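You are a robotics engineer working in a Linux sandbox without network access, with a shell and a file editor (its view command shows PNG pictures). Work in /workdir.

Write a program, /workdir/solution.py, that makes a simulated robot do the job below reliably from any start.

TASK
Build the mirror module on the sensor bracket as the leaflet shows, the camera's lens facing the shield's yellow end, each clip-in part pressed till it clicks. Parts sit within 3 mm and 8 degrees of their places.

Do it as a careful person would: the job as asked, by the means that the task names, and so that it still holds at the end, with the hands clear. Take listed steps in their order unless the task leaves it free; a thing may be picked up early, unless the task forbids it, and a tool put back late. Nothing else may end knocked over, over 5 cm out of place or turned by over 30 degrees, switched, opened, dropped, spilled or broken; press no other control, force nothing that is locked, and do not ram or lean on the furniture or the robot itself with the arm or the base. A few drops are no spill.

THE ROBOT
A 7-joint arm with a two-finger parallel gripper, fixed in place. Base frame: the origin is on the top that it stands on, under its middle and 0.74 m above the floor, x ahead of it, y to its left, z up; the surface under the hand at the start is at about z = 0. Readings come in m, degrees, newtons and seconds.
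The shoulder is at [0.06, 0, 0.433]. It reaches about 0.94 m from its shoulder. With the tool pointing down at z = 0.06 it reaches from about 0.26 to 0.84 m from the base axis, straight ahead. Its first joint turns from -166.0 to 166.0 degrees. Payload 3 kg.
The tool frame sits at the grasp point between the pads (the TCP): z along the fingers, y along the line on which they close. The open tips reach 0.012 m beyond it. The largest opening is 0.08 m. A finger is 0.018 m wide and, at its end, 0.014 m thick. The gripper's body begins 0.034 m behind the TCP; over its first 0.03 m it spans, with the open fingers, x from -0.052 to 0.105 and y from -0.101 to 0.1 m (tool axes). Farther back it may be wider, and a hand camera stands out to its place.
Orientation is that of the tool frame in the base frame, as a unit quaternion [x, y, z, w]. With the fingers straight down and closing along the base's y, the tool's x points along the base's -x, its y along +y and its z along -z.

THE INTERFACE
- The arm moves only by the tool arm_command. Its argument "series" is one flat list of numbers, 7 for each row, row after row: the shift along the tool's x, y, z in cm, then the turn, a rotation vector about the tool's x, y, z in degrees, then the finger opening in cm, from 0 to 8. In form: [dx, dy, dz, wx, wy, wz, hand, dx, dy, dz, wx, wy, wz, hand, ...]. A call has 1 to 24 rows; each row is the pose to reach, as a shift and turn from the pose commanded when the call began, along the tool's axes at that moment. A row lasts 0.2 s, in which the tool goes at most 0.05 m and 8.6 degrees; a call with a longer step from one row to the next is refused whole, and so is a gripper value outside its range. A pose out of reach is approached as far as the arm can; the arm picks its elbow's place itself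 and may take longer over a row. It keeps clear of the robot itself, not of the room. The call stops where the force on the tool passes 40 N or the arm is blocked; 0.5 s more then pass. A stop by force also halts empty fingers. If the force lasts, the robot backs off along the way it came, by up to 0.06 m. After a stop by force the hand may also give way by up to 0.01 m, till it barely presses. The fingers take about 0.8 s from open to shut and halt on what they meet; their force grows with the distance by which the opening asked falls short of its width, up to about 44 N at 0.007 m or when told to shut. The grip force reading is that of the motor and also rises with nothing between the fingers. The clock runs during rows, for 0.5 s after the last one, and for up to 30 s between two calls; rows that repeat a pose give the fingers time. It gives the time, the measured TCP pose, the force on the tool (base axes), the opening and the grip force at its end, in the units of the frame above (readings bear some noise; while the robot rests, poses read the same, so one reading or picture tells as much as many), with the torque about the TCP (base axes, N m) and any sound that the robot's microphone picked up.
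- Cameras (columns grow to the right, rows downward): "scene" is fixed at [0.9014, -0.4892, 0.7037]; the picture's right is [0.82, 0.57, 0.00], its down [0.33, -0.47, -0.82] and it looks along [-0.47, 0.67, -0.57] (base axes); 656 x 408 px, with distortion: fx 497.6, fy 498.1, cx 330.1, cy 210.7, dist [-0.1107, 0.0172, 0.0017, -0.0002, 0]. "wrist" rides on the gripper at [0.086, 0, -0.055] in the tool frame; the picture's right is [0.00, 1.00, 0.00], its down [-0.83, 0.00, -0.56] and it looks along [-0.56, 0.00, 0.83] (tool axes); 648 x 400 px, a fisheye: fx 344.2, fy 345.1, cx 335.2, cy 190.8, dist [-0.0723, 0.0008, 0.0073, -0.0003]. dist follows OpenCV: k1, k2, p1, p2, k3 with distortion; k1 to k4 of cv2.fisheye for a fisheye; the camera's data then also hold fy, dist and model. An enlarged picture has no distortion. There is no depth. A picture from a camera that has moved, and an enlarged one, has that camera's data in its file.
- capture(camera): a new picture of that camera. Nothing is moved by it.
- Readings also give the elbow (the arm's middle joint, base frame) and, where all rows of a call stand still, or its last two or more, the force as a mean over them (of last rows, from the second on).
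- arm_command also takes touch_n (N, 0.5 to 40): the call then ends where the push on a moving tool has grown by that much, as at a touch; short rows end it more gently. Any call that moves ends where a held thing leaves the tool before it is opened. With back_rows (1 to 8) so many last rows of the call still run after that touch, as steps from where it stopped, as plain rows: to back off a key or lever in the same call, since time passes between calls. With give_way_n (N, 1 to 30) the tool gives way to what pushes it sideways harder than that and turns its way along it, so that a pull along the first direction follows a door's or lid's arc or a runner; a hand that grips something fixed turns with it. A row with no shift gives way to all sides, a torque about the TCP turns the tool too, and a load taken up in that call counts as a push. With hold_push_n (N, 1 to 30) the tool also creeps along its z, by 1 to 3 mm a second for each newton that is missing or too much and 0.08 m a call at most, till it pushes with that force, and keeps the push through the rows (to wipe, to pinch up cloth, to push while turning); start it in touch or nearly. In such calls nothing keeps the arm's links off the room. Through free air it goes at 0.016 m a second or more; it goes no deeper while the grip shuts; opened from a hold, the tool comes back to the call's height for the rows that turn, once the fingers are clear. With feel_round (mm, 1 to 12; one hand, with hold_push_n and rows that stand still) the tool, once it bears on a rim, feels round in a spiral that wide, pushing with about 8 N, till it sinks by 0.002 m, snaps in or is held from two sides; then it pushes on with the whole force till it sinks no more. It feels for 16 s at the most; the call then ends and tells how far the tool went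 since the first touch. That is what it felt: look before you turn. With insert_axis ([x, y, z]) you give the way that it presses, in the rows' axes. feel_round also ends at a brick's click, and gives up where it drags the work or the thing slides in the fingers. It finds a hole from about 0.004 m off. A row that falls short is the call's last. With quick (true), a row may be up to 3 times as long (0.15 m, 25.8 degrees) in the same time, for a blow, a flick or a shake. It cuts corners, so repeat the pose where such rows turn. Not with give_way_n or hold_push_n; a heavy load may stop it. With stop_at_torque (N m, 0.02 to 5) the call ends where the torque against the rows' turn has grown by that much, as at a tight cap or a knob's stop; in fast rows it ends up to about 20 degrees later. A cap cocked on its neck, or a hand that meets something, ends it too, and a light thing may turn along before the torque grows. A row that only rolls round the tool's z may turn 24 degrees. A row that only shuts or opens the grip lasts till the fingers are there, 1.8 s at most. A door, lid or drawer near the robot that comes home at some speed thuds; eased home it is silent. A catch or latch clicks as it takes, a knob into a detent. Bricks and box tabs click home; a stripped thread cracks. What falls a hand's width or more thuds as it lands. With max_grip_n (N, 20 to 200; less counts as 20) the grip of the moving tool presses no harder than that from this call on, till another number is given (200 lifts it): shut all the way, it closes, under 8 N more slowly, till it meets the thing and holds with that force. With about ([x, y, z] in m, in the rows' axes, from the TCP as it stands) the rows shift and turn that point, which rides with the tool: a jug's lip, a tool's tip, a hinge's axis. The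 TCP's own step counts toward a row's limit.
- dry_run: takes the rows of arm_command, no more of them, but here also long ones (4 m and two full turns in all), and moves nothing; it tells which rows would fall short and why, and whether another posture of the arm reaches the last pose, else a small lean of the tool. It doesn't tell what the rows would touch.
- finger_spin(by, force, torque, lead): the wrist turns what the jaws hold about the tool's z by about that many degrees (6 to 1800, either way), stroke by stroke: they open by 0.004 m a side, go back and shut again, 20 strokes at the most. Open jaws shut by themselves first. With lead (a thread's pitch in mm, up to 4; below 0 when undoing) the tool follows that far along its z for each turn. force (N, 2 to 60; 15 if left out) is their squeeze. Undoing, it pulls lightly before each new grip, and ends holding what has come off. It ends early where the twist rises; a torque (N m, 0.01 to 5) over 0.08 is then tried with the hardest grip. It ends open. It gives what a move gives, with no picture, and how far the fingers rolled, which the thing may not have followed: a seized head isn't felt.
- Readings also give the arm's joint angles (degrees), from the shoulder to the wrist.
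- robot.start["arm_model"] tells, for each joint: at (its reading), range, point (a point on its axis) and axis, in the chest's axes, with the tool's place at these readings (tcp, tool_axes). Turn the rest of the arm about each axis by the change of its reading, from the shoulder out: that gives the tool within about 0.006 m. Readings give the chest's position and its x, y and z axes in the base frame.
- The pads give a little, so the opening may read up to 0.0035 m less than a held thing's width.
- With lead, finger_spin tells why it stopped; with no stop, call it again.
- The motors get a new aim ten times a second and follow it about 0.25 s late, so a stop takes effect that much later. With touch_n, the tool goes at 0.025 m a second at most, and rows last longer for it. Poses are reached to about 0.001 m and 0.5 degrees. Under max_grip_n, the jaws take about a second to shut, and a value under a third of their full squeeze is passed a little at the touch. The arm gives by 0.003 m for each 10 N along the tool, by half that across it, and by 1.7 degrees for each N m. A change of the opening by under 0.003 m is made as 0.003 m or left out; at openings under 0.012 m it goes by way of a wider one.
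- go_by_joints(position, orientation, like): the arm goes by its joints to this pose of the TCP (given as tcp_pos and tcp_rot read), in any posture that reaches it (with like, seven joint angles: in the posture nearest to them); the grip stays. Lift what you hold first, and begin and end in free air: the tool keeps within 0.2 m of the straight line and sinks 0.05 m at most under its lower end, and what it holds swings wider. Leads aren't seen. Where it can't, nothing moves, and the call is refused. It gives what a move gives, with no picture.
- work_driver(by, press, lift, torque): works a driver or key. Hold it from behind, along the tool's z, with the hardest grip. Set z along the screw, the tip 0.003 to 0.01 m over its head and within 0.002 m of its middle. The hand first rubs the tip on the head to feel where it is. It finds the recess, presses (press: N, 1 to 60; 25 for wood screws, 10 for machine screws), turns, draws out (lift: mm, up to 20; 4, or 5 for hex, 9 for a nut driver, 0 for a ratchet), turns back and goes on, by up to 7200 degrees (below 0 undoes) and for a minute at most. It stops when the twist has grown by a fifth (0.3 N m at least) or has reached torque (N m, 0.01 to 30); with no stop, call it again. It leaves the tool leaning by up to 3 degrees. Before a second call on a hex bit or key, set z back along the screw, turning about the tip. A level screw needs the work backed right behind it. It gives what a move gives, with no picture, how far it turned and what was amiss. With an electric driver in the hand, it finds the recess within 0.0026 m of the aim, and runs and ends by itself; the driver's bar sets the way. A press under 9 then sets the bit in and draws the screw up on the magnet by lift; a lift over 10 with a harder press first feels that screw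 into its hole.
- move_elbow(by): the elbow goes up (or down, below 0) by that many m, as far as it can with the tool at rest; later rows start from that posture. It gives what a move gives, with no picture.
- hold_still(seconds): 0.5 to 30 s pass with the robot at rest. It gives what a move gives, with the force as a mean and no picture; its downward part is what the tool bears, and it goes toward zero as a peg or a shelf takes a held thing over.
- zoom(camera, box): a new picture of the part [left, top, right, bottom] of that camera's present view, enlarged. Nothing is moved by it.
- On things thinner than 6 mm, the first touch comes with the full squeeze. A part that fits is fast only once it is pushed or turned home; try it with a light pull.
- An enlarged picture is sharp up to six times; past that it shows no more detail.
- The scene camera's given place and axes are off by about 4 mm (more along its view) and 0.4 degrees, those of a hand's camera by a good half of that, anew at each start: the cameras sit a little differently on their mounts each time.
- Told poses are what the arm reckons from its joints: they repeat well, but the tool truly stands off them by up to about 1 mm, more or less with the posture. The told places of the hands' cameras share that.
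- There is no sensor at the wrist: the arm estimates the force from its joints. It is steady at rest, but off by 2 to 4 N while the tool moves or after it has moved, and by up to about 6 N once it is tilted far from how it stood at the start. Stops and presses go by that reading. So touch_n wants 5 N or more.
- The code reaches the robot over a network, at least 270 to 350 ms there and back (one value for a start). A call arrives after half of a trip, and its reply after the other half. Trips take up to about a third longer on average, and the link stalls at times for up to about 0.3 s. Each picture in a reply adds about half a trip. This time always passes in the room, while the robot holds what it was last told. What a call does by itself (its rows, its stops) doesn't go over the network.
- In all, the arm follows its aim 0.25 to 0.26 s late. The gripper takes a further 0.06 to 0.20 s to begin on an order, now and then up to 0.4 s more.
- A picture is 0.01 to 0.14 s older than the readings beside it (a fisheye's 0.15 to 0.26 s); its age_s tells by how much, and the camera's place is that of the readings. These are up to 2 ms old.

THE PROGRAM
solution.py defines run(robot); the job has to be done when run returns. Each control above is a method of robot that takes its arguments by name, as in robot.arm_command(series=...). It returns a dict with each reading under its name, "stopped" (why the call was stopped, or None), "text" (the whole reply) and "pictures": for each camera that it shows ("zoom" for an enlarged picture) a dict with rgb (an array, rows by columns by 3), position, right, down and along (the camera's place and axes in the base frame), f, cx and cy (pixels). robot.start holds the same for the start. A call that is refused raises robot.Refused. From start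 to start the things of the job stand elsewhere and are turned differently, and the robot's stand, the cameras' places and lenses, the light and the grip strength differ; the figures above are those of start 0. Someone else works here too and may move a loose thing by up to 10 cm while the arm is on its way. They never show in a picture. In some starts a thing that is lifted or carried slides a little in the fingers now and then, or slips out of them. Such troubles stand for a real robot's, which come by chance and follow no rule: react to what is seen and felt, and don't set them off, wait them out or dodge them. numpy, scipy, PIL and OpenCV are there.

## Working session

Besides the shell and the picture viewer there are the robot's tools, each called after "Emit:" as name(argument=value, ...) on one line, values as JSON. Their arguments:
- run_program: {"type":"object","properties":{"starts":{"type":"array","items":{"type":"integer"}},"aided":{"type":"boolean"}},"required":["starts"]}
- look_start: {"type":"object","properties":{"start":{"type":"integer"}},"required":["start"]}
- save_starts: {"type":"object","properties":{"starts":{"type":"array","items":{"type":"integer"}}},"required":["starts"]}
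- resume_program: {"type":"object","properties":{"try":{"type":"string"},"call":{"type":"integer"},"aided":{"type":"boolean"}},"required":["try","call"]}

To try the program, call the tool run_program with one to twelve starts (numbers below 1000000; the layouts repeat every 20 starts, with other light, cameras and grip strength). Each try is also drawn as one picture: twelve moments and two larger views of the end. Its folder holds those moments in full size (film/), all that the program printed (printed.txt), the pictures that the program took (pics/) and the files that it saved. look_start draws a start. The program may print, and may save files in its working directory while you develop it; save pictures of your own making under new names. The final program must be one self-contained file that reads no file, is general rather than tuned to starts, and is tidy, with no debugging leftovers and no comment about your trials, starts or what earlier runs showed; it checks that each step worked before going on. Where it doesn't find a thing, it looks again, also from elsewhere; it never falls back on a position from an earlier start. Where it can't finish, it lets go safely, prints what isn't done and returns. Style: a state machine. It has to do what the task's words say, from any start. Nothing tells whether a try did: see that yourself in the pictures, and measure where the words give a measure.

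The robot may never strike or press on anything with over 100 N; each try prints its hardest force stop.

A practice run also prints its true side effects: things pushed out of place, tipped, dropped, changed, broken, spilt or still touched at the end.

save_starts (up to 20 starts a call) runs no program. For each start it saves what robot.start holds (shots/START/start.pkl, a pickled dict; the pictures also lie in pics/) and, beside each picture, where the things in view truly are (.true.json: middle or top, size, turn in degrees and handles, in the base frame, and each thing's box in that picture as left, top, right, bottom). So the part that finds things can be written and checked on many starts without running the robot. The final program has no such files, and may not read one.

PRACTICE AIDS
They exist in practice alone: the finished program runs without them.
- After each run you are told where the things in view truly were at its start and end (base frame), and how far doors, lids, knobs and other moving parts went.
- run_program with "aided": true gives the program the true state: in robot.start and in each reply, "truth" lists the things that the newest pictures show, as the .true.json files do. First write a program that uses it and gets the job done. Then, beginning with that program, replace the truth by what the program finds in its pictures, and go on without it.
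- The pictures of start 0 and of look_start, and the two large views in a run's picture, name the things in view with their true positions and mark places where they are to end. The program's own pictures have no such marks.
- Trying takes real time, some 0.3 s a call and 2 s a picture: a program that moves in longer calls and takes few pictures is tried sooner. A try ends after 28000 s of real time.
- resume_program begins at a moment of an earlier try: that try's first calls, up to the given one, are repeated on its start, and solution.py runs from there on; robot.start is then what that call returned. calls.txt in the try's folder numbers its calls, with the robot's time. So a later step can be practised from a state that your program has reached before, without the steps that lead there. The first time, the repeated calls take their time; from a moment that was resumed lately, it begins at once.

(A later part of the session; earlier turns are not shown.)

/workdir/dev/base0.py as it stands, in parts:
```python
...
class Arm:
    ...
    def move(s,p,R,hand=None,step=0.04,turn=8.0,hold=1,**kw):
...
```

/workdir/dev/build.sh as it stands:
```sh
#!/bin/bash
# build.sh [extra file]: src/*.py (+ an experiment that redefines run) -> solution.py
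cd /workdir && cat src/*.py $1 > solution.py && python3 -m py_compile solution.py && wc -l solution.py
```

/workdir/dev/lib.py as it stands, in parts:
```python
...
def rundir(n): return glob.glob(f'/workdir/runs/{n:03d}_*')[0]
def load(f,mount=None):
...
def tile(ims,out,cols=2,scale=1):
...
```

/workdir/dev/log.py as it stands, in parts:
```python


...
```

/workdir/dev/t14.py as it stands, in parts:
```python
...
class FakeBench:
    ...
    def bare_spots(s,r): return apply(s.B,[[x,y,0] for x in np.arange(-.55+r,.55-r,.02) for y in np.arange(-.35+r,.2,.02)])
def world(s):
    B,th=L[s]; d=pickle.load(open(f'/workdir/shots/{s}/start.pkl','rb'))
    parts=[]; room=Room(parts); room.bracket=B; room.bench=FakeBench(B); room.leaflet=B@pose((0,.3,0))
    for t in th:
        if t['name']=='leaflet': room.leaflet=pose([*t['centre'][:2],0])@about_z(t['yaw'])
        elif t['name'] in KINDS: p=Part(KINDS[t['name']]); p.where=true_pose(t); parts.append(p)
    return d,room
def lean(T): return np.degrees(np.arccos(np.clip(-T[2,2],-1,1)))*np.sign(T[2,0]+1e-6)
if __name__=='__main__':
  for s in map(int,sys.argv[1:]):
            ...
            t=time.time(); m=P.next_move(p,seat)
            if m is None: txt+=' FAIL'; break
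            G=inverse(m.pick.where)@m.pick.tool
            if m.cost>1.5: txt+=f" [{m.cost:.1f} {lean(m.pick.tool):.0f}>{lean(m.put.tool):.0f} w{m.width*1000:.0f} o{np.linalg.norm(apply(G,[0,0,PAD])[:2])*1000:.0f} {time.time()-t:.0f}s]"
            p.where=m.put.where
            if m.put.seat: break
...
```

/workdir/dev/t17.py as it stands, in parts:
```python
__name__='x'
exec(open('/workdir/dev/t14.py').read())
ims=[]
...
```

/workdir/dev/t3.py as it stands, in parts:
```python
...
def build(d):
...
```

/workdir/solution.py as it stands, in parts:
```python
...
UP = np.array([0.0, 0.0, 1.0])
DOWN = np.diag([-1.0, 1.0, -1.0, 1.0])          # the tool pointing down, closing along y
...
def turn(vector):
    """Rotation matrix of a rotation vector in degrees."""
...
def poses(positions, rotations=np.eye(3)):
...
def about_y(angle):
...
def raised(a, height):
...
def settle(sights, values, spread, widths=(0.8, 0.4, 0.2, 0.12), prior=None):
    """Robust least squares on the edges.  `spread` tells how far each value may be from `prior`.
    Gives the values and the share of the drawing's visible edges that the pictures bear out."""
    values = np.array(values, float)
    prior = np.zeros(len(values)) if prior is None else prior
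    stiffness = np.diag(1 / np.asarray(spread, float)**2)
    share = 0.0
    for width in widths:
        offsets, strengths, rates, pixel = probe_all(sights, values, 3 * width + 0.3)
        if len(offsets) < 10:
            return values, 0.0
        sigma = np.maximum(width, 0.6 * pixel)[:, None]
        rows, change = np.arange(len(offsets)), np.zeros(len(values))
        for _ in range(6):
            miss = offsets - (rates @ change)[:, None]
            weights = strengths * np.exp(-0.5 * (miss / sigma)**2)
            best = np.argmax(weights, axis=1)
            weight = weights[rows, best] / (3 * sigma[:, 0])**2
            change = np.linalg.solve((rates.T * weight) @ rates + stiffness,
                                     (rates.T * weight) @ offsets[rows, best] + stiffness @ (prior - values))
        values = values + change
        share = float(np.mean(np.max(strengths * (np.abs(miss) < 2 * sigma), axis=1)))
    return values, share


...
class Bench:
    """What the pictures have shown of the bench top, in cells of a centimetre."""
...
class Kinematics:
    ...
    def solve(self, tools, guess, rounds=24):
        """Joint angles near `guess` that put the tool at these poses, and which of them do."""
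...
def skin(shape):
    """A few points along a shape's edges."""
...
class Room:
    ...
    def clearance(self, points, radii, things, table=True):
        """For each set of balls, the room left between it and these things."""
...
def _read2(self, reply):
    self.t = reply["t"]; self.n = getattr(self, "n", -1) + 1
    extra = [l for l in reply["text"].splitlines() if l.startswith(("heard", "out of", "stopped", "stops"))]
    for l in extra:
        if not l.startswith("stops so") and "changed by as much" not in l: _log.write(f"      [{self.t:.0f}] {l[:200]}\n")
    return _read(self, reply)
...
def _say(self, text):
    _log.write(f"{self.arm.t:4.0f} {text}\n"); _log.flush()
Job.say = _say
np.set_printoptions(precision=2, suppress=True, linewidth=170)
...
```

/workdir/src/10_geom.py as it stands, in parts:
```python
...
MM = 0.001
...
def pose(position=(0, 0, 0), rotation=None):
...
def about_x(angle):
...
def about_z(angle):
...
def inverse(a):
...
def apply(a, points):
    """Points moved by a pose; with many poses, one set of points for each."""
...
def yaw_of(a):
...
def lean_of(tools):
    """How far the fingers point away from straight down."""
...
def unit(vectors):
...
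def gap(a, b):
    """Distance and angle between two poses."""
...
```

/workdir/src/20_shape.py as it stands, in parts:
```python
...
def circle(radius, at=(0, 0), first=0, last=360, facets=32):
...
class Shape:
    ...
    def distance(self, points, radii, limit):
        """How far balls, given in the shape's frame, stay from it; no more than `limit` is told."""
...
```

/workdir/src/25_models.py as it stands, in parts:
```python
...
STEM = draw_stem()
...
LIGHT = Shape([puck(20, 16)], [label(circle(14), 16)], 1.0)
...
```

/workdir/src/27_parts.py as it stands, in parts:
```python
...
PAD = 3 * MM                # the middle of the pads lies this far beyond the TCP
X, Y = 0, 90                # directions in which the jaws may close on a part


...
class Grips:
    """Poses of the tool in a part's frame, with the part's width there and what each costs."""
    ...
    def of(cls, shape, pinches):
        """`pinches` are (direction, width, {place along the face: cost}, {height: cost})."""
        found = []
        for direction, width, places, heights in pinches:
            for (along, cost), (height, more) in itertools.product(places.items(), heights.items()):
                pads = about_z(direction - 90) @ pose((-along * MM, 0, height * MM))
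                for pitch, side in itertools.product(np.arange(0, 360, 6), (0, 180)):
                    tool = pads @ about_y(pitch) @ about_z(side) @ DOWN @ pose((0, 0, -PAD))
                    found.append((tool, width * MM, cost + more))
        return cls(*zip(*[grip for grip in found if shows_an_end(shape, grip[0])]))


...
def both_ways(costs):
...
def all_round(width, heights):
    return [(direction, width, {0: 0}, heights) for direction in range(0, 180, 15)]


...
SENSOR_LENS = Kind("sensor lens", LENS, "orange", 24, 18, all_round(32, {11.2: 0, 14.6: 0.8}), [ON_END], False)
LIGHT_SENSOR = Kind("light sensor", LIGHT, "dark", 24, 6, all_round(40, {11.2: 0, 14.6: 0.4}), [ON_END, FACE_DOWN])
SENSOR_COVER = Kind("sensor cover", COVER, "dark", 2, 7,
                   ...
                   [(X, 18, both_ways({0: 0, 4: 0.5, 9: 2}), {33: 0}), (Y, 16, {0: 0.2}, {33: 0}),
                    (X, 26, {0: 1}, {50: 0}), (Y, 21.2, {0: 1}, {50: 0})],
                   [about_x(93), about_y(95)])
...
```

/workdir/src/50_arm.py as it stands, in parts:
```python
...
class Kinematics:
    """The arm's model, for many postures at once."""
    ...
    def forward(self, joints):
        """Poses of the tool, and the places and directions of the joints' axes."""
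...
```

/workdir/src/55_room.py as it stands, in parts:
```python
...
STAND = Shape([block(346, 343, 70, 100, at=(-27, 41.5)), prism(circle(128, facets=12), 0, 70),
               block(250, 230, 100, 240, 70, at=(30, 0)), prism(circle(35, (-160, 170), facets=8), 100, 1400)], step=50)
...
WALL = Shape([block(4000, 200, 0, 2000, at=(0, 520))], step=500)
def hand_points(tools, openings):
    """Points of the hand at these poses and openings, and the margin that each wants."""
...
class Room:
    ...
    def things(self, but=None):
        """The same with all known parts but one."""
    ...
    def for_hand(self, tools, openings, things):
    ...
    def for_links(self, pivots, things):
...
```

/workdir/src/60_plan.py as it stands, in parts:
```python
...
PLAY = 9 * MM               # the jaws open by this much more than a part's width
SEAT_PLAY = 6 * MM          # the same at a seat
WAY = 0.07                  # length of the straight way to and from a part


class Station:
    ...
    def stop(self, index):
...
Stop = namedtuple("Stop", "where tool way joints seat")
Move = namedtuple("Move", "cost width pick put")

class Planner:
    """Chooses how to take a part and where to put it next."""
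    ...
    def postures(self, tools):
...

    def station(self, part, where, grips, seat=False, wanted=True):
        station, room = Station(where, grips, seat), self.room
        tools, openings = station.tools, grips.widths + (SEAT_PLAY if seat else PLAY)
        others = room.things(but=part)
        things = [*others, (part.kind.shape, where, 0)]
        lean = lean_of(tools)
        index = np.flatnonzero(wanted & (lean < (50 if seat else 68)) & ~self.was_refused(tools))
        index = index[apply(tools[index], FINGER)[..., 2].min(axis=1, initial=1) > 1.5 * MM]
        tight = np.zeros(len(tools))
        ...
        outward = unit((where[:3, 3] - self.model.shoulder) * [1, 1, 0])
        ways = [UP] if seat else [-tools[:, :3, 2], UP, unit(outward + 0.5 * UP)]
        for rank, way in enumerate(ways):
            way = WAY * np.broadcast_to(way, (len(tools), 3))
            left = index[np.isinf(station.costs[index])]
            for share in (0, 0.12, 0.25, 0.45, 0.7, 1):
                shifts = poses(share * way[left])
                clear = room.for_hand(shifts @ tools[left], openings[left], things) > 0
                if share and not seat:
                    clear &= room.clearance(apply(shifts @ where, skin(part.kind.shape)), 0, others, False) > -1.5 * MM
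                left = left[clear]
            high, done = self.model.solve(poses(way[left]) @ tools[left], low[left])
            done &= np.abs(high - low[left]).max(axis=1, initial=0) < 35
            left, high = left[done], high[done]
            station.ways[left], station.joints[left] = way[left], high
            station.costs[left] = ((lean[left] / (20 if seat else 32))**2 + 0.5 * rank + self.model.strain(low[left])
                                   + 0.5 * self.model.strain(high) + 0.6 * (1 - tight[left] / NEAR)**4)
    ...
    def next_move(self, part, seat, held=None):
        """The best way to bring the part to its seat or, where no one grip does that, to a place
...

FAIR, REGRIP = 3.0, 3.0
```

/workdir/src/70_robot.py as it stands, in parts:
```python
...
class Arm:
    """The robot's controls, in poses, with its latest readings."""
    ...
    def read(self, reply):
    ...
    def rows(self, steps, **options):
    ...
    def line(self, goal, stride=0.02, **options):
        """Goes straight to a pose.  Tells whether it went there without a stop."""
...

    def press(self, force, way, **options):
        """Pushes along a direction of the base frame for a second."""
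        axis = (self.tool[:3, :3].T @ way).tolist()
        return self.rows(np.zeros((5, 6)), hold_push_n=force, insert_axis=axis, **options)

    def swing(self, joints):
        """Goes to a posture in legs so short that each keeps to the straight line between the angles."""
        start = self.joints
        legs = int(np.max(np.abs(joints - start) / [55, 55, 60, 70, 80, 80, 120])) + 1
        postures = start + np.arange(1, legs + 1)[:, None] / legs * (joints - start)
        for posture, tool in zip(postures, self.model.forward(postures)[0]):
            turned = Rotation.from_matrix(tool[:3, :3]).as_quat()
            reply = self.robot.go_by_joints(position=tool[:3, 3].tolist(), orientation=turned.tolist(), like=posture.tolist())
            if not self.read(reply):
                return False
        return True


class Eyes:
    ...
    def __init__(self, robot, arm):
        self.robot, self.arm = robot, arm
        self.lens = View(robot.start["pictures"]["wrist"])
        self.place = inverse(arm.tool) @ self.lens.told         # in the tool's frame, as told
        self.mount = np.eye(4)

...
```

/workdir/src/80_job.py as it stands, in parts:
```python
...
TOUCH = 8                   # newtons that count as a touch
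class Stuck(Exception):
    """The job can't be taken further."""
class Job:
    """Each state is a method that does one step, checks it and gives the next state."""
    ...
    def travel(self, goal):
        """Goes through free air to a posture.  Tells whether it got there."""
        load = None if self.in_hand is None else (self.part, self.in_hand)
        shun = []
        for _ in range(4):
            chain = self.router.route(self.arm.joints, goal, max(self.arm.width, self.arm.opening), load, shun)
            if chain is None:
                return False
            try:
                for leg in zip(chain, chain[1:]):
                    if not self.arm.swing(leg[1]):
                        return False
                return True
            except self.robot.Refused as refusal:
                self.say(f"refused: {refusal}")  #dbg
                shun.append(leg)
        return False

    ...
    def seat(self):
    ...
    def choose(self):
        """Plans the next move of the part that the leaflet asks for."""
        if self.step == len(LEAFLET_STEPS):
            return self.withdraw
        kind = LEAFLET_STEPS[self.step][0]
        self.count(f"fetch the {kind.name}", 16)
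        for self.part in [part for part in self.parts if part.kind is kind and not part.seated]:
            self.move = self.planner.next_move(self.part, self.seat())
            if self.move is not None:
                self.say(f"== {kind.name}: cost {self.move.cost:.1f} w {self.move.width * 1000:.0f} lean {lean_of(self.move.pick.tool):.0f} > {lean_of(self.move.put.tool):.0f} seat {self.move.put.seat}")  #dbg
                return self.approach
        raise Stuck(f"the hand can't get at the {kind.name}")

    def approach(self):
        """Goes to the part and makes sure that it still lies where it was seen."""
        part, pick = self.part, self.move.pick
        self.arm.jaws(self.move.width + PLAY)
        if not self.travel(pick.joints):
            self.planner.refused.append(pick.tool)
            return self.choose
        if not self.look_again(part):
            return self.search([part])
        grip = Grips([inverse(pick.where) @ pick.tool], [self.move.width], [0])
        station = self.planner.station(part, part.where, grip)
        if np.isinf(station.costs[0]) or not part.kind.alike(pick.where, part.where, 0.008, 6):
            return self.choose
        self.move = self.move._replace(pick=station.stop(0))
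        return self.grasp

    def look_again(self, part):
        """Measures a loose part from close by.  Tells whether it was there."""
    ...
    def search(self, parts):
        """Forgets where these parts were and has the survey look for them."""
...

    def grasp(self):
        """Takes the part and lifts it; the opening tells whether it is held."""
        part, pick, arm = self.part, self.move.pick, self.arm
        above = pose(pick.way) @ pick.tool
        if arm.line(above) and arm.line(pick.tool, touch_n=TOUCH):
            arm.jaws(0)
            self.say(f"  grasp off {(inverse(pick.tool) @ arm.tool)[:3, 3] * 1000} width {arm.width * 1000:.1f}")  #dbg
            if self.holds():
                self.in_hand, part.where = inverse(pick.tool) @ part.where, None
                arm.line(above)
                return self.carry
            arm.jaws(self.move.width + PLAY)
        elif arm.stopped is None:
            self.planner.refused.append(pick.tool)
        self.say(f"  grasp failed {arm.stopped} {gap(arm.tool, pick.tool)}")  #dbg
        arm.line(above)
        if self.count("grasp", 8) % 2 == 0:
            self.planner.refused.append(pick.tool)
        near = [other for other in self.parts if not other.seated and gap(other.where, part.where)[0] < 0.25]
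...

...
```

```bash
cd /workdir
sed -i 's/room.leaflet=B@pose((0,.3,0))$/room.leaflet=B@pose((0,.3,0)); room.floor=1.5*MM/' dev/t14.py
cat > dev/t18.py <<'E'
exec(open('/workdir/dev/t14.py').read().split("if __name__")[0])
ims=[]
for s in map(int,sys.argv[1:]):
    d,room=world(s); im=np.full((460,460,3),255,np.uint8); c=room.bracket[:2,3]*0.6
    def px(p): return np.rint(np.c_[230-(p[:,1]-c[1])*420,230-(p[:,0]-c[0])*420]*8).astype(np.int32)
    for sh,w,_ in room.things():
        if sh is WALL: continue
        for so in sh.solids: cv2.polylines(im,[cv2.convexHull(px(apply(w,so)))],True,(0,0,200) if sh is STEM else (200,0,0) if sh is LIGHT else (0,0,0),1,cv2.LINE_AA,3)
    for r in (.245,.775,.84): cv2.polylines(im,[px(circle(r,(.06,0),facets=90))],True,(0,200,0),1,cv2.LINE_AA,3)
    cv2.putText(im,str(s),(5,20),0,.7,(0,0,255),2); ims.append(im)
tile(ims,'v.png',3)
E
python3 dev/t18.py 0 4 6 9 10 13 15 16 17
```

```text
(no output)
```

View /workdir/pics/v.png

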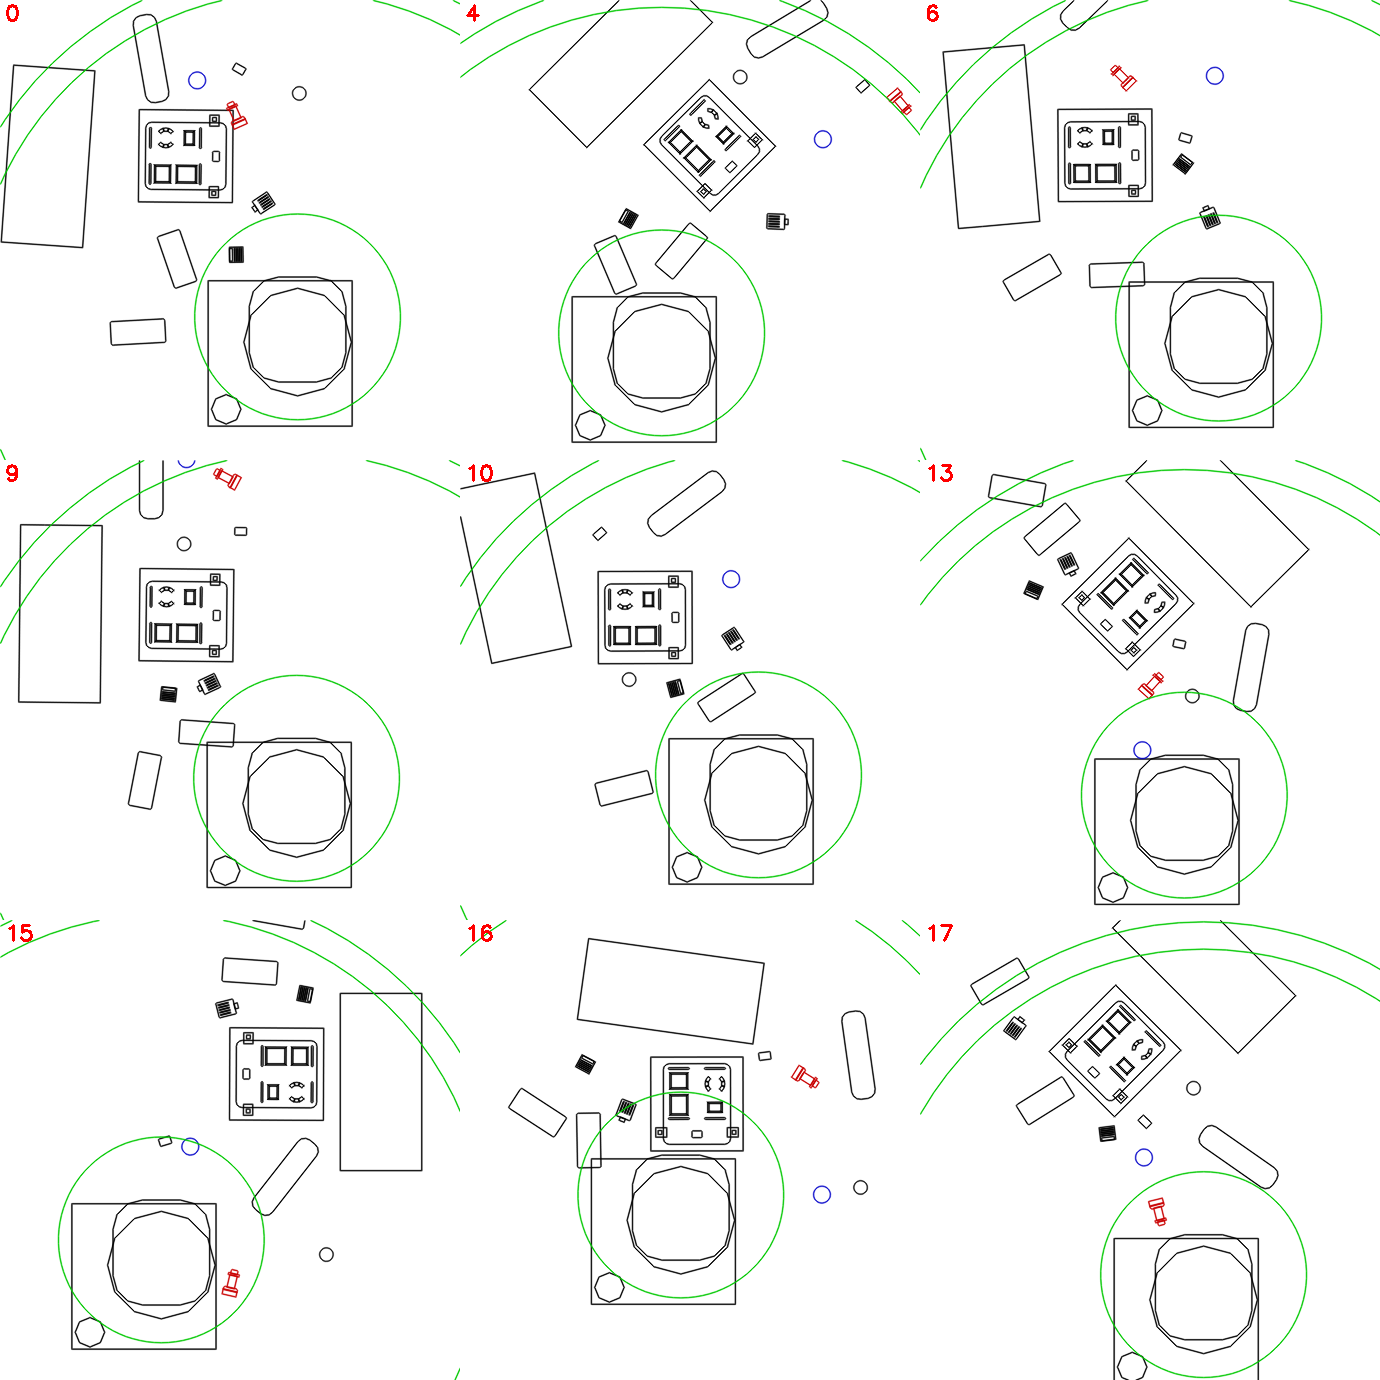

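```bash
cd /workdir; python3 - <<'E'
p='src/27_parts.py'; s=open(p).read()
s=s.replace('''X, Y = 0, 90                # directions in which the jaws may close on a part
''','''X, Y = about_z(-90), np.eye(4)          # frames whose y is the line along which the jaws close


def upright(height):
    """The same for closing on a part's foot and top."""
    return pose((0, 0, height / 2 * MM)) @ about_x(90)
''')
s=s.replace('"""`pinches` are (direction, width,','"""`pinches` are (frame, width,')
s=s.replace("for direction, width, places, heights in pinches:","for frame, width, places, heights in pinches:")
s=s.replace("pads = about_z(direction - 90) @ pose(","pads = frame @ pose(")
s=s.replace("return [(direction, width, {0: 0}, heights) for direction in range(0, 180, 15)]","return [(about_z(way), width, {0: 0}, heights) for way in range(0, 180, 15)]")
s=s.replace('''(X, 26, {0: 1}, {50: 0}), (Y, 21.2, {0: 1}, {50: 0})],''','''(X, 26, {0: 1}, {50: 0}), (Y, 21.2, {0: 1}, {50: 0}),
                    (X, 33.6, both_ways({0: 2, 5: 2.5}), {8: 0}), (upright(61), 61, {0: 3}, both_ways({0: 0, 4: 0.5}))],''')
open(p,'w').write(s)
E
cat dev/t15.py; export OMP_NUM_THREADS=1; (python3 dev/t14.py 0 4 15 > /tmp/a.txt &  python3 dev/t14.py 6 9 13 > /tmp/b.txt; wait); cat /tmp/a.txt /tmp/b.txt
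```

```text
__name__='x'
exec(open('/workdir/dev/t14.py').read())
for s,name,k in [(0,'mirror stem',0),(4,'mirror stem',0),(6,'sensor cover',0),(6,'mirror head',0),(9,'sensor cover',0),(10,'mirror stem',0),(13,'light sensor',0),(15,'sensor cover',1),(15,'mirror stem',0),(17,'sensor cover',1)]:
    d,room=world(s); P=Planner(Kinematics(d),room); p=[p for p in room.parts if p.kind.name==name][k]
    g=p.kind.grips; T=p.where@g.tools; ln=np.degrees(np.arccos(np.clip(-T[:,2,2],-1,1)))
    i=np.flatnonzero(ln<68); a=len(i); room.parts[:]=[p]
    c=room.for_hand(T[i],g.widths[i]+PLAY,room.things(p)); ok=P.postures(T[i])[1]
    mid=apply(p.where,p.kind.shape.middle); az=np.degrees(np.arctan2(mid[1],mid[0]-.06))
    print(s,name,mid,'yaw',round(yaw_of(p.where)),'r %.3f az %.0f'%(np.hypot(mid[0]-.06,mid[1]),az),a,'hand',(c>0).sum(),'ik',ok.sum(),'both',(ok&(c>0)).sum(),'best clear with ik %.1f'%(1000*c[ok].max(initial=-1)),'station',np.isfinite(P.station(p,p.where,g).costs).sum())
0: came | shie [6.4 30>30 w32 o0 4s] | sens | lens | sens | cove | cove | stem [11.1 3>3 w61 o4 6s] [6.0 -33>60 w18 o4 6s] | head |  19s
4: came | shie [2.1 -6>-6 w36 o3 0s] | sens | lens | sens | cove [2.1 18>18 w56 o0 1s] | cove [2.8 -24>-24 w56 o0 1s] | stem [11.4 12>12 w61 o4 5s] [6.0 51>-42 w18 o4 5s] | head |  14s
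15: came | shie | sens [3.2 -12>-12 w28 o0 0s] | lens | sens [2.0 12>12 w40 o0 1s] | cove | cove FAIL | stem FAIL | head |  3s
6: came [2.3 12>12 w36 o0 0s] | shie | sens | lens [2.2 -12>-12 w32 o0 1s] | sens | cove FAIL | cove | stem [6.1 -33>60 w18 o4 4s] | head FAIL |  8s
9: came | shie | sens | lens | sens [1.7 12>12 w40 o0 1s] | cove FAIL | cove | stem [9.5 3>3 w18 o4 4s] [6.0 -33>60 w18 o4 4s] | head |  12s
13: came | shie | sens | lens [2.7 12>12 w32 o0 1s] | sens FAIL | cove | cove [5.1 -30>-30 w56 o15 1s] | stem [6.0 -33>60 w18 o4 6s] | head |  10s
```

```bash
cd /workdir; cat > dev/t15.py <<'E'
__name__='x'
exec(open('/workdir/dev/t14.py').read())
for s,name,k in [(6,'sensor cover',0),(6,'mirror head',0),(9,'sensor cover',0),(13,'light sensor',0),(15,'sensor cover',1),(15,'mirror stem',0),(17,'sensor cover',1)]:
    d,room=world(s); P=Planner(Kinematics(d),room); p=[p for p in room.parts if p.kind.name==name][k]
    g=p.kind.grips; T=p.where@g.tools; ln=lean_of(T)
    i=np.flatnonzero(ln<80); a=len(i); room.parts[:]=[p]
    c=room.for_hand(T[i],g.widths[i]+PLAY,room.things(p)); J,ok=P.postures(T[i])
    lk=room.for_links(P.model.forward(J)[1],room.things(p))
    mid=apply(p.where,p.kind.shape.middle); az=np.degrees(np.arctan2(mid[1],mid[0]-.06))
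    print(s,name,mid,'yaw',round(yaw_of(p.where)),'r %.3f az %.0f'%(np.hypot(mid[0]-.06,mid[1]),az),a,'hand',(c>0).sum(),'ik',ok.sum(),'both',(ok&(c>0)).sum(),'links',(ok&(c>0)&(lk>0)).sum(),'best clear with ik %.1f'%(1000*c[ok].max(initial=-1)),'station',np.isfinite(P.station(p,p.where,g).costs).sum())
    for j in np.argsort(-np.where(ok,c,-9))[:3]:
        if ok[j]: print('    ',T[i[j]][:3,3],T[i[j]][:3,2],'lean %.0f c %.1f lk %.1f'%(ln[i[j]],c[j]*1000,lk[j]*1000),J[j].round())
    for j in np.argsort(-np.where(ok,-9,c))[:2]:
        print('  no',T[i[j]][:3,3],T[i[j]][:3,2],'lean %.0f c %.1f'%(ln[i[j]],c[j]*1000),J[j].round(), '%.0f'%(1000*gap(P.model.forward(J[j:j+1])[0][0],T[i[j]])[0]))
print(P.model.low,P.model.high)
E
python3 dev/t15.py
```

```text
6 sensor cover [0.163 0.242 0.018] yaw 2 r 0.263 az 67 1090 hand 227 ik 788 both 210 links 98 best clear with ik 20.0 station 17
     [0.161 0.294 0.034] [ 0.  0. -1.] lean 0 c 20.0 lk -14.4 [  71.   38.    0.  160.   -0.  -17. -201.]
     [0.161 0.294 0.034] [ 0.004 -0.104 -0.995] lean 6 c 19.6 lk -7.4 [  76.   36.   -4.  157.   -4.   -8. -195.]
     [0.161 0.295 0.034] [ 0.007 -0.208 -0.978] lean 12 c 18.8 lk 0.9 [  79.   35.   -6.  155.   -7.    2. -191.]
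  no [0.161 0.293 0.034] [-0.007  0.208 -0.978] lean 12 c 5.7 [  59.   43.    7.  162.   -2.  -30. -206.] 3
  no [0.161 0.293 0.03 ] [-0.007  0.208 -0.978] lean 12 c 5.3 [  59.   43.    6.  161.   -2.  -30. -206.] 3
6 mirror head [0.83  0.29  0.013] yaw -46 r 0.823 az 21 722 hand 334 ik 0 both 0 links 0 best clear with ik -1000.0 station 0
  no [0.884 0.234 0.022] [ 0.  0. -1.] lean 0 c 8.5 [  18.   96.   -7.   18.    7.   63. -119.] 69
  no [0.884 0.234 0.022] [ 0.  0. -1.] lean 0 c 8.5 [18. 96. -7. 18.  7. 63. 61.] 69
9 sensor cover [0.167 0.214 0.018] yaw -4 r 0.239 az 63 1090 hand 121 ik 798 both 121 links 43 best clear with ik 17.6 station 0
     [0.171 0.267 0.034] [-0.028 -0.406 -0.914] lean 24 c 17.6 lk -1.8 [  76.   34.   -6.  151.  -10.   18. -186.]
     [0.171 0.267 0.034] [-0.035 -0.499 -0.866] lean 30 c 17.2 lk 20.0 [  76.   35.   -5.  148.  -10.   27. -185.]
     [0.17  0.25  0.034] [-0.035 -0.499 -0.866] lean 30 c 17.2 lk 11.8 [ 76.  35.  -5. 150. -11.  25.  -4.]
  no [0.171 0.265 0.023] [ 0.015  0.207 -0.978] lean 12 c -1.4 [ 62.  42.  -3. 164. -16. -30. -12.] 16
  no [0.171 0.266 0.034] [ 0.007  0.104 -0.995] lean 6 c -2.2 [ 62.  42.   3. 164.  -0. -30. -22.] 1
13 light sensor [0.167 0.1   0.008] yaw -151 r 0.146 az 43 1296 hand 0 ik 944 both 0 links 0 best clear with ik -1.1 station 0
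     [0.169 0.099 0.017] [-0.714  0.205 -0.669] lean 48 c -1.1 lk 20.0 [  6.  44.  12. 157.  39.  26.  -8.]
     [0.169 0.099 0.016] [-0.778  0.223 -0.588] lean 54 c -2.5 lk -5.4 [  6.  46.   9. 154.  34.  34.  -6.]
     [0.169 0.101 0.016] [-0.785 -0.196 -0.588] lean 54 c -2.5 lk 1.0 [ 25.  45.   4. 151.  15.  38.  -1.]
  no [0.168 0.1   0.018] [-0.208  0.004 -0.978] lean 12 c -14.3 [  22.   51.    8.  172.    1.  -30. -153.] 8
  no [0.168 0.1   0.018] [-0.202 -0.05  -0.978] lean 12 c -15.8 [  16.   51.   19.  172.   23.  -30. -182.] 2
15 sensor cover [ 0.838 -0.279  0.018] yaw 170 r 0.827 az -20 1090 hand 692 ik 0 both 0 links 0 best clear with ik -1000.0 station 0
  no [ 0.847 -0.228  0.034] [ 0.  0. -1.] lean 0 c 20.0 [-16.  96.  -1.   8.   1.  77. -96.] 66
  no [ 0.847 -0.228  0.034] [ 0.  0. -1.] lean 0 c 20.0 [-16.  96.  -1.   8.   1.  77.  84.] 66
15 mirror stem [-0.042 -0.168  0.012] yaw 77 r 0.197 az -121 630 hand 1 ik 492 both 1 links 0 best clear with ik 0.0 station 0
     [-0.042 -0.169  0.019] [ 0.045  0.407 -0.912] lean 24 c 0.0 lk -27.3 [-105.   39.  -11.  163.  -17.    2. -174.]
     [-0.042 -0.17   0.019] [ 0.068  0.497 -0.865] lean 30 c -0.4 lk -19.0 [-107.   38.   -8.  160.  -16.   12. -175.]
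     [-0.042 -0.17   0.018] [ 0.091  0.582 -0.808] lean 36 c -0.7 lk -9.3 [-108.   39.   -6.  156.  -14.   21.    4.]
  no [-0.042 -0.168  0.015] [-0.051  0.012 -0.999] lean 3 c -15.4 [-109.   47.   -8.  170.   -6.  -30. -187.] 4
  no [-0.042 -0.168  0.019] [-0.027  0.114 -0.993] lean 7 c -15.6 [-109.   46.   -5.  170.    0.  -30. -190.] 0
17 sensor cover [0.758 0.485 0.018] yaw -150 r 0.850 az 35 1090 hand 692 ik 0 both 0 links 0 best clear with ik -1000.0 station 0
  no [0.732 0.53  0.034] [ 0.  0. -1.] lean 0 c 20.0 [ 42.  77.  -6.  53.   8.  41. -85.] 66
  no [0.732 0.53  0.034] [ 0.  0. -1.] lean 0 c 20.0 [43. 77. -6. 53.  9. 42. 95.] 66
[-161.5  -96.5 -161.5    8.5 -161.5  -30.5 -206.5] [161.5  96.5 161.5 171.5 161.5 176.5 116.5]
```

```bash
cd /workdir; cat > /tmp/q.py <<'E'
__name__='x'
exec(open('/workdir/dev/t14.py').read())
for s,name in [(15,'mirror stem'),(13,'light sensor')]:
    d,room=world(s); P=Planner(Kinematics(d),room); p=[p for p in room.parts if p.kind.name==name][0]
    g=p.kind.grips; T=p.where@g.tools; ln=lean_of(T); room.parts[:]=[p]
    out=unit((p.where[:3,3]-P.model.shoulder)*[1,1,0])
    i=np.flatnonzero((ln<70)&(ln>35)&(T[:,:3,2]@out<-0.9*np.sin(np.radians(ln)))&((g.widths>.05)|(s==13))&(T[:,2,3]>.0155))
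    for j in i[::max(1,len(i)//14)]:
        pts,rad=hand_points(T[j:j+1],g.widths[j]+PLAY); pts=pts[0]
        dd=STAND.distance(pts,rad+.004,.05); k=np.argmin(dd)
        J,ok=P.postures(T[j:j+1])
        print(s,'lean %.0f'%ln[j],'camup',T[j][2,0]>0,'floor %.1f'%(1000*(pts[:,2]-rad-.0015).min()),'stand %.1f'%(dd[k]*1000),pts[k],apply(inverse(T[j]),pts[k]),ok,room.for_links(P.model.forward(J)[1],room.things(p)))
E
python3 /tmp/q.py
```

```text
13 lean 66 camup False floor -62.3 stand 10.6 [0.152 0.208 0.055] [-0.021 -0.102 -0.049] [ True] [-0.022]
13 lean 60 camup False floor -50.2 stand 5.8 [0.148 0.206 0.059] [-0.021 -0.102 -0.049] [ True] [-0.008]
13 lean 54 camup False floor -38.2 stand 2.0 [0.153 0.209 0.07 ] [-0.021 -0.102 -0.063] [ True] [-0.004]
13 lean 48 camup False floor -27.4 stand -3.3 [0.148 0.206 0.088] [-0.031 -0.102 -0.072] [ True] [-0.001]
13 lean 42 camup False floor -16.2 stand -10.2 [0.141 0.202 0.091] [-0.031 -0.102 -0.072] [ True] [-0.027]
13 lean 36 camup False floor -4.6 stand -14.9 [0.137 0.2   0.08 ] [-0.021 -0.102 -0.063] [ True] [-0.032]
13 lean 66 camup False floor -62.3 stand -6.3 [0.136 0.212 0.073] [-0.031 -0.102 -0.072] [ True] [-0.022]
13 lean 60 camup False floor -50.2 stand -10.8 [0.132 0.208 0.079] [-0.031 -0.102 -0.072] [ True] [-0.008]
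13 lean 54 camup False floor -38.2 stand -15.6 [0.127 0.203 0.084] [-0.031 -0.102 -0.072] [ True] [-0.013]
13 lean 48 camup False floor -27.4 stand -17.7 [0.121 0.198 0.088] [-0.031 -0.102 -0.072] [ True] [-0.019]
13 lean 42 camup False floor -16.2 stand -14.4 [0.116 0.192 0.091] [-0.031 -0.102 -0.072] [ True] [-0.024]
13 lean 36 camup False floor -4.6 stand -15.8 [0.112 0.189 0.08 ] [-0.021 -0.102 -0.063] [ True] [-0.03]
13 lean 66 camup False floor -62.3 stand -8.9 [0.108 0.2   0.073] [-0.031 -0.102 -0.072] [ True] [-0.022]
13 lean 60 camup False floor -50.2 stand -14.4 [0.105 0.195 0.079] [-0.031 -0.102 -0.072] [ True] [-0.019]
13 lean 54 camup False floor -38.2 stand -19.3 [0.101 0.189 0.084] [-0.031 -0.102 -0.072] [ True] [-0.026]
13 lean 48 camup False floor -27.4 stand -17.7 [0.098 0.183 0.088] [-0.031 -0.102 -0.072] [ True] [-0.04]
13 lean 42 camup False floor -16.2 stand -14.4 [0.094 0.176 0.091] [-0.031 -0.102 -0.072] [ True] [-0.008]
13 lean 36 camup False floor -4.6 stand -15.8 [0.091 0.171 0.08 ] [-0.021 -0.102 -0.063] [ True] [-0.024]
```

```bash
cd /workdir; sed -i 's/<-0.9\*np.sin/<-0.6*np.sin/; s/&(T\[:,2,3\]>.0155))/\&(T[:,2,3]>.0155)\&(T[:,2,0]>0)\&((s==15)|(np.abs(T[:,1,1])>.95)))/' /tmp/q.py; python3 /tmp/q.py
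```

```text
15 lean 36 camup True floor -0.7 stand 0.6 [-0.038 -0.118  0.117] [ 0.1   -0.013 -0.049] [ True] [-0.009]
15 lean 42 camup True floor -0.8 stand 11.4 [-0.04  -0.128  0.122] [ 0.1   -0.013 -0.049] [ True] [0.02]
15 lean 48 camup True floor -0.8 stand 21.6 [-0.043 -0.139  0.125] [ 0.1   -0.013 -0.049] [ True] [0.009]
15 lean 54 camup True floor -2.1 stand 29.1 [-0.045 -0.151  0.128] [ 0.1   -0.013 -0.049] [ True] [0.008]
15 lean 60 camup True floor -9.5 stand 32.0 [-0.005 -0.164  0.017] [0.009 0.035 0.012] [ True] [-0.007]
15 lean 66 camup True floor -16.5 stand 32.4 [-0.005 -0.164  0.019] [0.009 0.035 0.012] [ True] [-0.021]
13 lean 36 camup True floor 0.5 stand -20.2 [0.117 0.088 0.115] [ 0.1   -0.013 -0.049] [ True] [-0.023]
13 lean 42 camup True floor 0.4 stand -12.7 [0.128 0.088 0.12 ] [ 0.1   -0.013 -0.049] [ True] [-0.008]
13 lean 48 camup True floor 0.4 stand -4.9 [0.139 0.087 0.124] [ 0.1   -0.013 -0.049] [ True] [0.02]
13 lean 54 camup True floor -2.5 stand 3.1 [0.151 0.087 0.126] [ 0.1   -0.013 -0.049] [ True] [-0.]
13 lean 60 camup True floor -9.8 stand 12.4 [0.162 0.087 0.127] [ 0.1   -0.013 -0.049] [ True] [-0.008]
13 lean 66 camup True floor -16.9 stand 23.7 [0.174 0.087 0.127] [ 0.1   -0.013 -0.049] [ True] [-0.022]
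13 lean 36 camup True floor 0.5 stand -24.9 [0.123 0.076 0.139] [ 0.113 -0.013 -0.069] [ True] [-0.029]
13 lean 42 camup True floor 0.4 stand -16.4 [0.132 0.078 0.12 ] [ 0.1   -0.013 -0.049] [ True] [-0.018]
13 lean 48 camup True floor 0.4 stand -6.7 [0.143 0.081 0.124] [ 0.1   -0.013 -0.049] [ True] [0.015]
13 lean 54 camup True floor -2.5 stand 3.9 [0.154 0.083 0.126] [ 0.1   -0.013 -0.049] [ True] [0.001]
13 lean 60 camup True floor -9.8 stand 15.6 [0.166 0.086 0.127] [ 0.1   -0.013 -0.049] [ True] [-0.008]
13 lean 66 camup True floor -16.9 stand 24.5 [0.168 0.205 0.049] [ 0.021  0.102 -0.035] [ True] [-0.022]
```

```bash
cd /workdir; python3 - <<'E'
p='src/27_parts.py'; s=open(p).read()
s=s.replace("both_ways({0: 0, 4: 0.5}))]","both_ways({0: 0, 4: 0.5, 7: 1.5}))]")
s=s.replace("all_round(40, {11.2: 0, 14.6: 0.4})","all_round(40, {11.2: 0, 14.6: 0.4, 17.5: 2})")
open(p,'w').write(s)

p='src/60_plan.py'; s=open(p).read()
s=s.replace('''Move = namedtuple("Move", "cost width pick put")''','''Move = namedtuple("Move", "cost width pick put dragged", defaults=[False])''')
s=s.replace("def station(self, part, where, grips, seat=False, wanted=True):","def station(self, part, where, grips, seat=False, wanted=True, lifted=True):")
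s=s.replace("if share and not seat:","if share and lifted and not seat:")
s=s.replace('''

FAIR, REGRIP = 3.0, 3.0
''','''
    def awkwardness(self, part, where):
        """Grows as a part lies too near or too far, or close to other things."""
        reach = np.linalg.norm((apply(where, part.kind.shape.middle) - self.model.shoulder)[:2])
        cost = 30 * max(abs(reach - 0.5) - 0.16, 0)
        for shape, place, _ in self.room.things(but=part):
            points = apply(inverse(place) @ where, skin(part.kind.shape))
            cost += (1 - shape.distance(points, np.zeros(len(points)), 0.06).min() / 0.06)**2
        return cost

    def touches(self, part):
        """Poses of the shut fingers just over the part, as grips."""
        shape, back = part.kind.shape, inverse(part.where)
        top, length = apply(part.where, shape.hull)[:, 2].max() + 2.5 * MM, np.argmax(shape.high - shape.low)
        found = []
        for share, yaw, pitch in itertools.product((0, 0.4, -0.4, 0.75, -0.75), range(0, 360, 10), range(-56, 57, 8)):
            spot = apply(part.where, shape.middle + share * (shape.high - shape.middle) * np.eye(3)[length])
            edge = pose((9 * MM * np.sign(pitch), 0, -12 * MM))
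            tool = pose((*spot[:2], top)) @ about_z(yaw) @ DOWN @ about_y(pitch) @ edge
            found.append((back @ tool, -PLAY, 3 * abs(share)))
        return Grips(*zip(*found))

    def drag_move(self, part):
        """The best way to draw a part over the bench, by the fingertips, to a handier place."""
        grips, others = self.touches(part), self.room.things(but=part)
        start = self.station(part, part.where, grips, lifted=False)
        order = np.argsort(start.costs + grips.costs)[:np.isfinite(start.costs).sum()][:150]
        spots = self.room.bench.bare_spots(0.03)
        shifts = [length * turn([0, 0, way])[:, 0] for way in range(0, 360, 15) for length in (0.04, 0.07, 0.1)]
        shifts.sort(key=lambda shift: self.awkwardness(part, pose(shift) @ part.where) + 3 * np.linalg.norm(shift))
        lying = apply(part.where, skin(part.kind.shape))
        room = min(self.room.clearance(lying[None], 0, others, False)[0], 4 * MM) - MM
        for shift in shifts[:40] if len(order) else ():
            steps = poses(np.linspace(0.125, 1, 8)[:, None] * shift)
            end = apply(steps[-1] @ part.where, part.kind.shape.middle)
            if (self.room.clearance(apply(steps, lying), 0, others, False).min() < room
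                    or np.linalg.norm((spots - end)[:, :2], axis=1).min() > 0.03):
                continue
            index, joints = order, start.joints[order]
            for step in steps[[0, 2, 4, 7]]:
                tools = step @ start.tools[index]
                joints, done = self.model.solve(tools, joints)
                done &= self.room.for_hand(tools, 0, others) > 0
                done &= self.room.for_links(self.model.forward(joints)[1], others) > 0
                index, joints = index[done], joints[done]
            if len(index):
                pick = start.stop(index[0])
                put = pick._replace(where=steps[-1] @ pick.where, tool=steps[-1] @ pick.tool)
                return Move(start.costs[index[0]], -PLAY, pick, put, True)
        return None
''')
s=s.replace('''WAY = 0.07                  # length of the straight way to and from a part
''','''WAY = 0.07                  # length of the straight way to and from a part
FAIR, REGRIP = 3.0, 3.0     # the cost of a move that is good enough, and that of changing the grip
''')
open(p,'w').write(s)

p='src/80_job.py'; s=open(p).read()
a=s.index("        for self.part in [part for part in self.parts if part.kind is kind"); b=s.index("    def approach")
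s=s[:a]+'''        loose = [part for part in self.parts if part.kind is kind and not part.seated]
        for plan in (lambda part: self.planner.next_move(part, self.seat()), self.planner.drag_move):
            for self.part in loose:
                self.move = plan(self.part)
                if self.move is not None:
                    self.say(f"== {kind.name}: cost {self.move.cost:.1f} w {self.move.width * 1000:.0f} lean {lean_of(self.move.pick.tool):.0f} > {lean_of(self.move.put.tool):.0f} seat {self.move.put.seat}")  #dbg
                    return self.approach
        raise Stuck(f"the hand can't get at the {kind.name}")

'''+s[b:]
s=s.replace("station = self.planner.station(part, part.where, grip)","station = self.planner.station(part, part.where, grip, lifted=not self.move.dragged)")
s=s.replace('''        return self.grasp

''','''        return self.drag if self.move.dragged else self.grasp

''',1)
s=s.replace('''    def grasp(self):''','''    def drag(self):
        """Draws the part along the bench under the shut fingertips."""
        arm, part, pick, put = self.arm, self.part, self.move.pick, self.move.put
        shift = pose((put.where - pick.where)[:3, 3])
        if arm.line(pose(pick.way) @ pick.tool) and arm.line(pick.tool, touch_n=TOUCH):
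            arm.line(raised(pick.tool, -10 * MM), 0.002, touch_n=5)
            self.say(f"  drag touch {(arm.tool - pick.tool)[:3, 3] * 1000} {arm.force}")  #dbg
            arm.line(shift @ arm.tool, 0.006, **arm.pushing(6, -UP))
            self.say(f"  drag end {(arm.tool - put.tool)[:3, 3] * 1000} {arm.force}")  #dbg
            part.where = shift @ part.where
        else:
            self.planner.refused.append(pick.tool)
        arm.line(raised(arm.tool, 8 * MM))
        arm.line(pose(pick.way) @ arm.tool)
        return self.choose if self.look_again(part) else self.search([part])

    def grasp(self):''')
open(p,'w').write(s)

p='src/70_robot.py'; s=open(p).read()
a=s.index("    def press(");b=s.index("    def swing")
s=s[:a]+'''    def pushing(self, force, way):
        """Options that keep up a push along a direction of the base frame."""
        return {"hold_push_n": force, "insert_axis": (self.tool[:3, :3].T @ way).tolist()}

    def press(self, force, way, **options):
        """Pushes for a second."""
        return self.rows(np.zeros((5, 6)), **self.pushing(force, way), **options)

'''+s[b:]
open(p,'w').write(s)
E
cat > dev/log.py <<'E'


import traceback as _tb, pickle as _pk, os as _os
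_log = open("log.txt", "w")
_read = Arm.read
def _read2(self, reply):
    self.t = reply["t"]
    for l in reply["text"].splitlines():
        if l.startswith(("out of", "stopped")) and "changed by as much" not in l or l.startswith("heard") and "snap" not in l:
            _log.write(f"      [{self.t:.0f}] {l[:170]}\n")
    return _read(self, reply)
Arm.read = _read2
def _say(self, text):
    _log.write(f"{self.arm.t:4.0f} {text}\n"); _log.flush()
Job.say = _say
np.set_printoptions(precision=2, suppress=True, linewidth=170)
class _Robot:
    def __init__(s, r): s.r, s.n, s.start, s.Refused = r, 0, r.start, r.Refused
    def __getattr__(s, k):
        f = getattr(s.r, k)
        def g(**a):
            s.n += 1
            return f(**a)
        return g
_snaps = []
def _snap(job, tag, **more):
    b = job.room.bench
    _snaps.append(dict(tag=tag, call=job.robot.n, t=job.arm.t, step=job.step, bracket=job.room.bracket, leaflet=job.room.leaflet, floor=job.room.floor,
        parts=[(p.where, p.seated) for p in job.parts], mount=job.eyes.mount, place=job.eyes.place, joints=job.arm.joints, opening=job.arm.opening,
        bench=b and (np.packbits(b.table), np.packbits(b.card), b.to_carton.astype(np.float16)), in_hand=job.in_hand, refused=list(job.planner.refused),
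        part=job.part and job.parts.index(job.part), dropped=job.dropped, **more))
    _pk.dump(dict(start={k: v for k, v in job.robot.start.items() if k not in ("pictures", "truth")}, lens={k: v for k, v in job.robot.start["pictures"]["wrist"].items() if k != "rgb"}, snaps=_snaps), open("snaps.pk", "wb"))
_choose, _travel = Job.choose, Job.travel
def _choose2(self):
    _snap(self, "choose"); self.say(f"-- snap {len(_snaps) - 1} call {self.robot.n}")
    return _choose(self)
def _travel2(self, goal):
    ok = _travel(self, goal)
    if not ok: _snap(self, "travel", goal=goal); self.say(f"   NO ROUTE snap {len(_snaps) - 1}")
    return ok
Job.choose, Job.travel = _choose2, _travel2
def _restore(job, s):
    job.step, job.room.bracket, job.room.leaflet, job.room.floor = s["step"], s["bracket"], s["leaflet"], s["floor"]
    for p, (w, seated) in zip(job.parts, s["parts"]): p.where, p.seated = w, seated
    job.eyes.mount, job.eyes.place, job.arm.opening, job.dropped, job.in_hand = s["mount"], s["place"], s["opening"], s["dropped"], s["in_hand"]
    job.planner.refused = list(s["refused"]); job.part = None if s["part"] is None else job.parts[s["part"]]
    if s["bench"]:
        b = job.room.bench = Bench(s["bracket"])
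        b.table, b.card = (np.unpackbits(a)[:b.table.size].reshape(b.table.shape) > 0 for a in s["bench"][:2]); b.to_carton = s["bench"][2].astype(float)
RESUME = None
def run(robot):
    robot = _Robot(robot)
    if RESUME:
        d = RESUME_DATA; robot.start = {**d["start"], **robot.start, "pictures": {"wrist": {**d["lens"], "rgb": np.zeros((400, 648, 3), np.uint8)}}}
    job = Job(robot)
    if RESUME:
        _restore(job, d["snap"]); robot.n = d["snap"]["call"]; job.find_bracket = job.choose
    try:
        job.run()
    except Exception:
        _log.write(_tb.format_exc()); print(_tb.format_exc()[-200:])
    print("step", job.step)
    _log.flush()
E
cat > dev/resume.sh <<'E'
#!/bin/bash
# resume.sh RUN SNAP [extra.py]: builds solution.py that starts from a snapshot; prints the call to resume from
cd /workdir; python3 - $1 $2 > /tmp/res.py <<'P'
import sys,glob,pickle,base64,zlib
d=pickle.load(open(glob.glob(f'/workdir/runs/{int(sys.argv[1]):03d}_*')[0]+'/snaps.pk','rb')); d['snap']=d.pop('snaps')[int(sys.argv[2])]
print('import zlib,base64\nRESUME=True\nRESUME_DATA=_pk.loads(zlib.decompress(base64.b64decode(%r)))'%base64.b64encode(zlib.compress(pickle.dumps(d))))
print('call',d['snap']['call'],'t',d['snap']['t'],file=sys.stderr)
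P
cat src/*.py dev/log.py /tmp/res.py $3 > solution.py
E
chmod +x dev/resume.sh
cat >> dev/lib.py <<'E'
def offline(n,k):
    """Job restored from snapshot k of run n, without a robot"""
    src=open('/workdir/dev/log.py').read(); exec(src[src.index('def _restore'):src.index('RESUME = None')],globals())
    d=pickle.load(open(rundir(n)+'/snaps.pk','rb'))
    class R: start={**d['start'],'pictures':{'wrist':{**d['lens'],'rgb':np.zeros((400,648,3),np.uint8)}}}
    job=Job(R); s=d['snaps'][k]; _restore(job,s); job.arm.joints=s['joints']; job.arm.tool=job.arm.model.forward(s['joints'][None])[0][0]; job.say=print
    return job,s
E
python3 - <<'E'
p='/workdir/dev/t14.py'; s=open(p).read()
s=s.replace("if m is None: txt+=' FAIL'; break","""if m is None:
                m=P.drag_move(p)
                if m is None: txt+=' FAIL'; break
                txt+=f" DRAG({m.cost:.1f} lean {lean(m.pick.tool):.0f} {(m.put.where-m.pick.where)[:2,3]*1000} {time.time()-t:.0f}s)"; p.where=m.put.where; continue""").replace("range(4)","range(6)")
open(p,'w').write(s)
E
export OMP_NUM_THREADS=1; (python3 dev/t14.py 15 17 > /tmp/a.txt &  python3 dev/t14.py 6 9 13 > /tmp/b.txt; wait); cat /tmp/a.txt /tmp/b.txt
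```

```text
15: came | shie | sens [3.2 -12>-12 w28 o0 0s] | lens | sens [2.0 12>12 w40 o0 1s] | cove | cove DRAG(0.6 lean -24 [-96.593  25.882] 1s) | stem [13.4 42>42 w61 o7 3s] [6.0 51>-42 w18 o4 3s] | head |  11s
17: came | shie | sens | lens | sens | cove | cove DRAG(1.4 lean -32 [-86.603 -50.   ] 1s) | stem [10.9 33>33 w18 o4 5s] [6.1 51>-42 w18 o4 5s] | head |  16s
6: came [2.3 12>12 w36 o0 0s] | shie | sens | lens [2.2 -12>-12 w32 o0 0s] | sens | cove DRAG(1.0 lean 32 [86.603 50.   ] 1s) | cove | stem [6.1 -33>60 w18 o4 3s] | head DRAG(0.6 lean -24 [-96.593 -25.882] 1s) |  8s
9: came | shie | sens | lens | sens [1.7 12>12 w40 o0 1s] | cove DRAG(1.4 lean 32 [50.    86.603] 1s) | cove | stem [9.5 3>3 w18 o4 3s] [6.0 -33>60 w18 o4 3s] | head |  10s
13: came | shie | sens | lens [2.7 12>12 w32 o0 0s] | sens DRAG(3.5 lean 56 [70.711 70.711] 3s) [1.7 12>12 w40 o0 1s] | cove | cove [5.1 -30>-30 w56 o15 1s] | stem [6.0 -33>60 w18 o4 5s] | head |  12s
```

```bash
cd /workdir; dev/build.sh dev/log.py
```

```text
1914 solution.py
```

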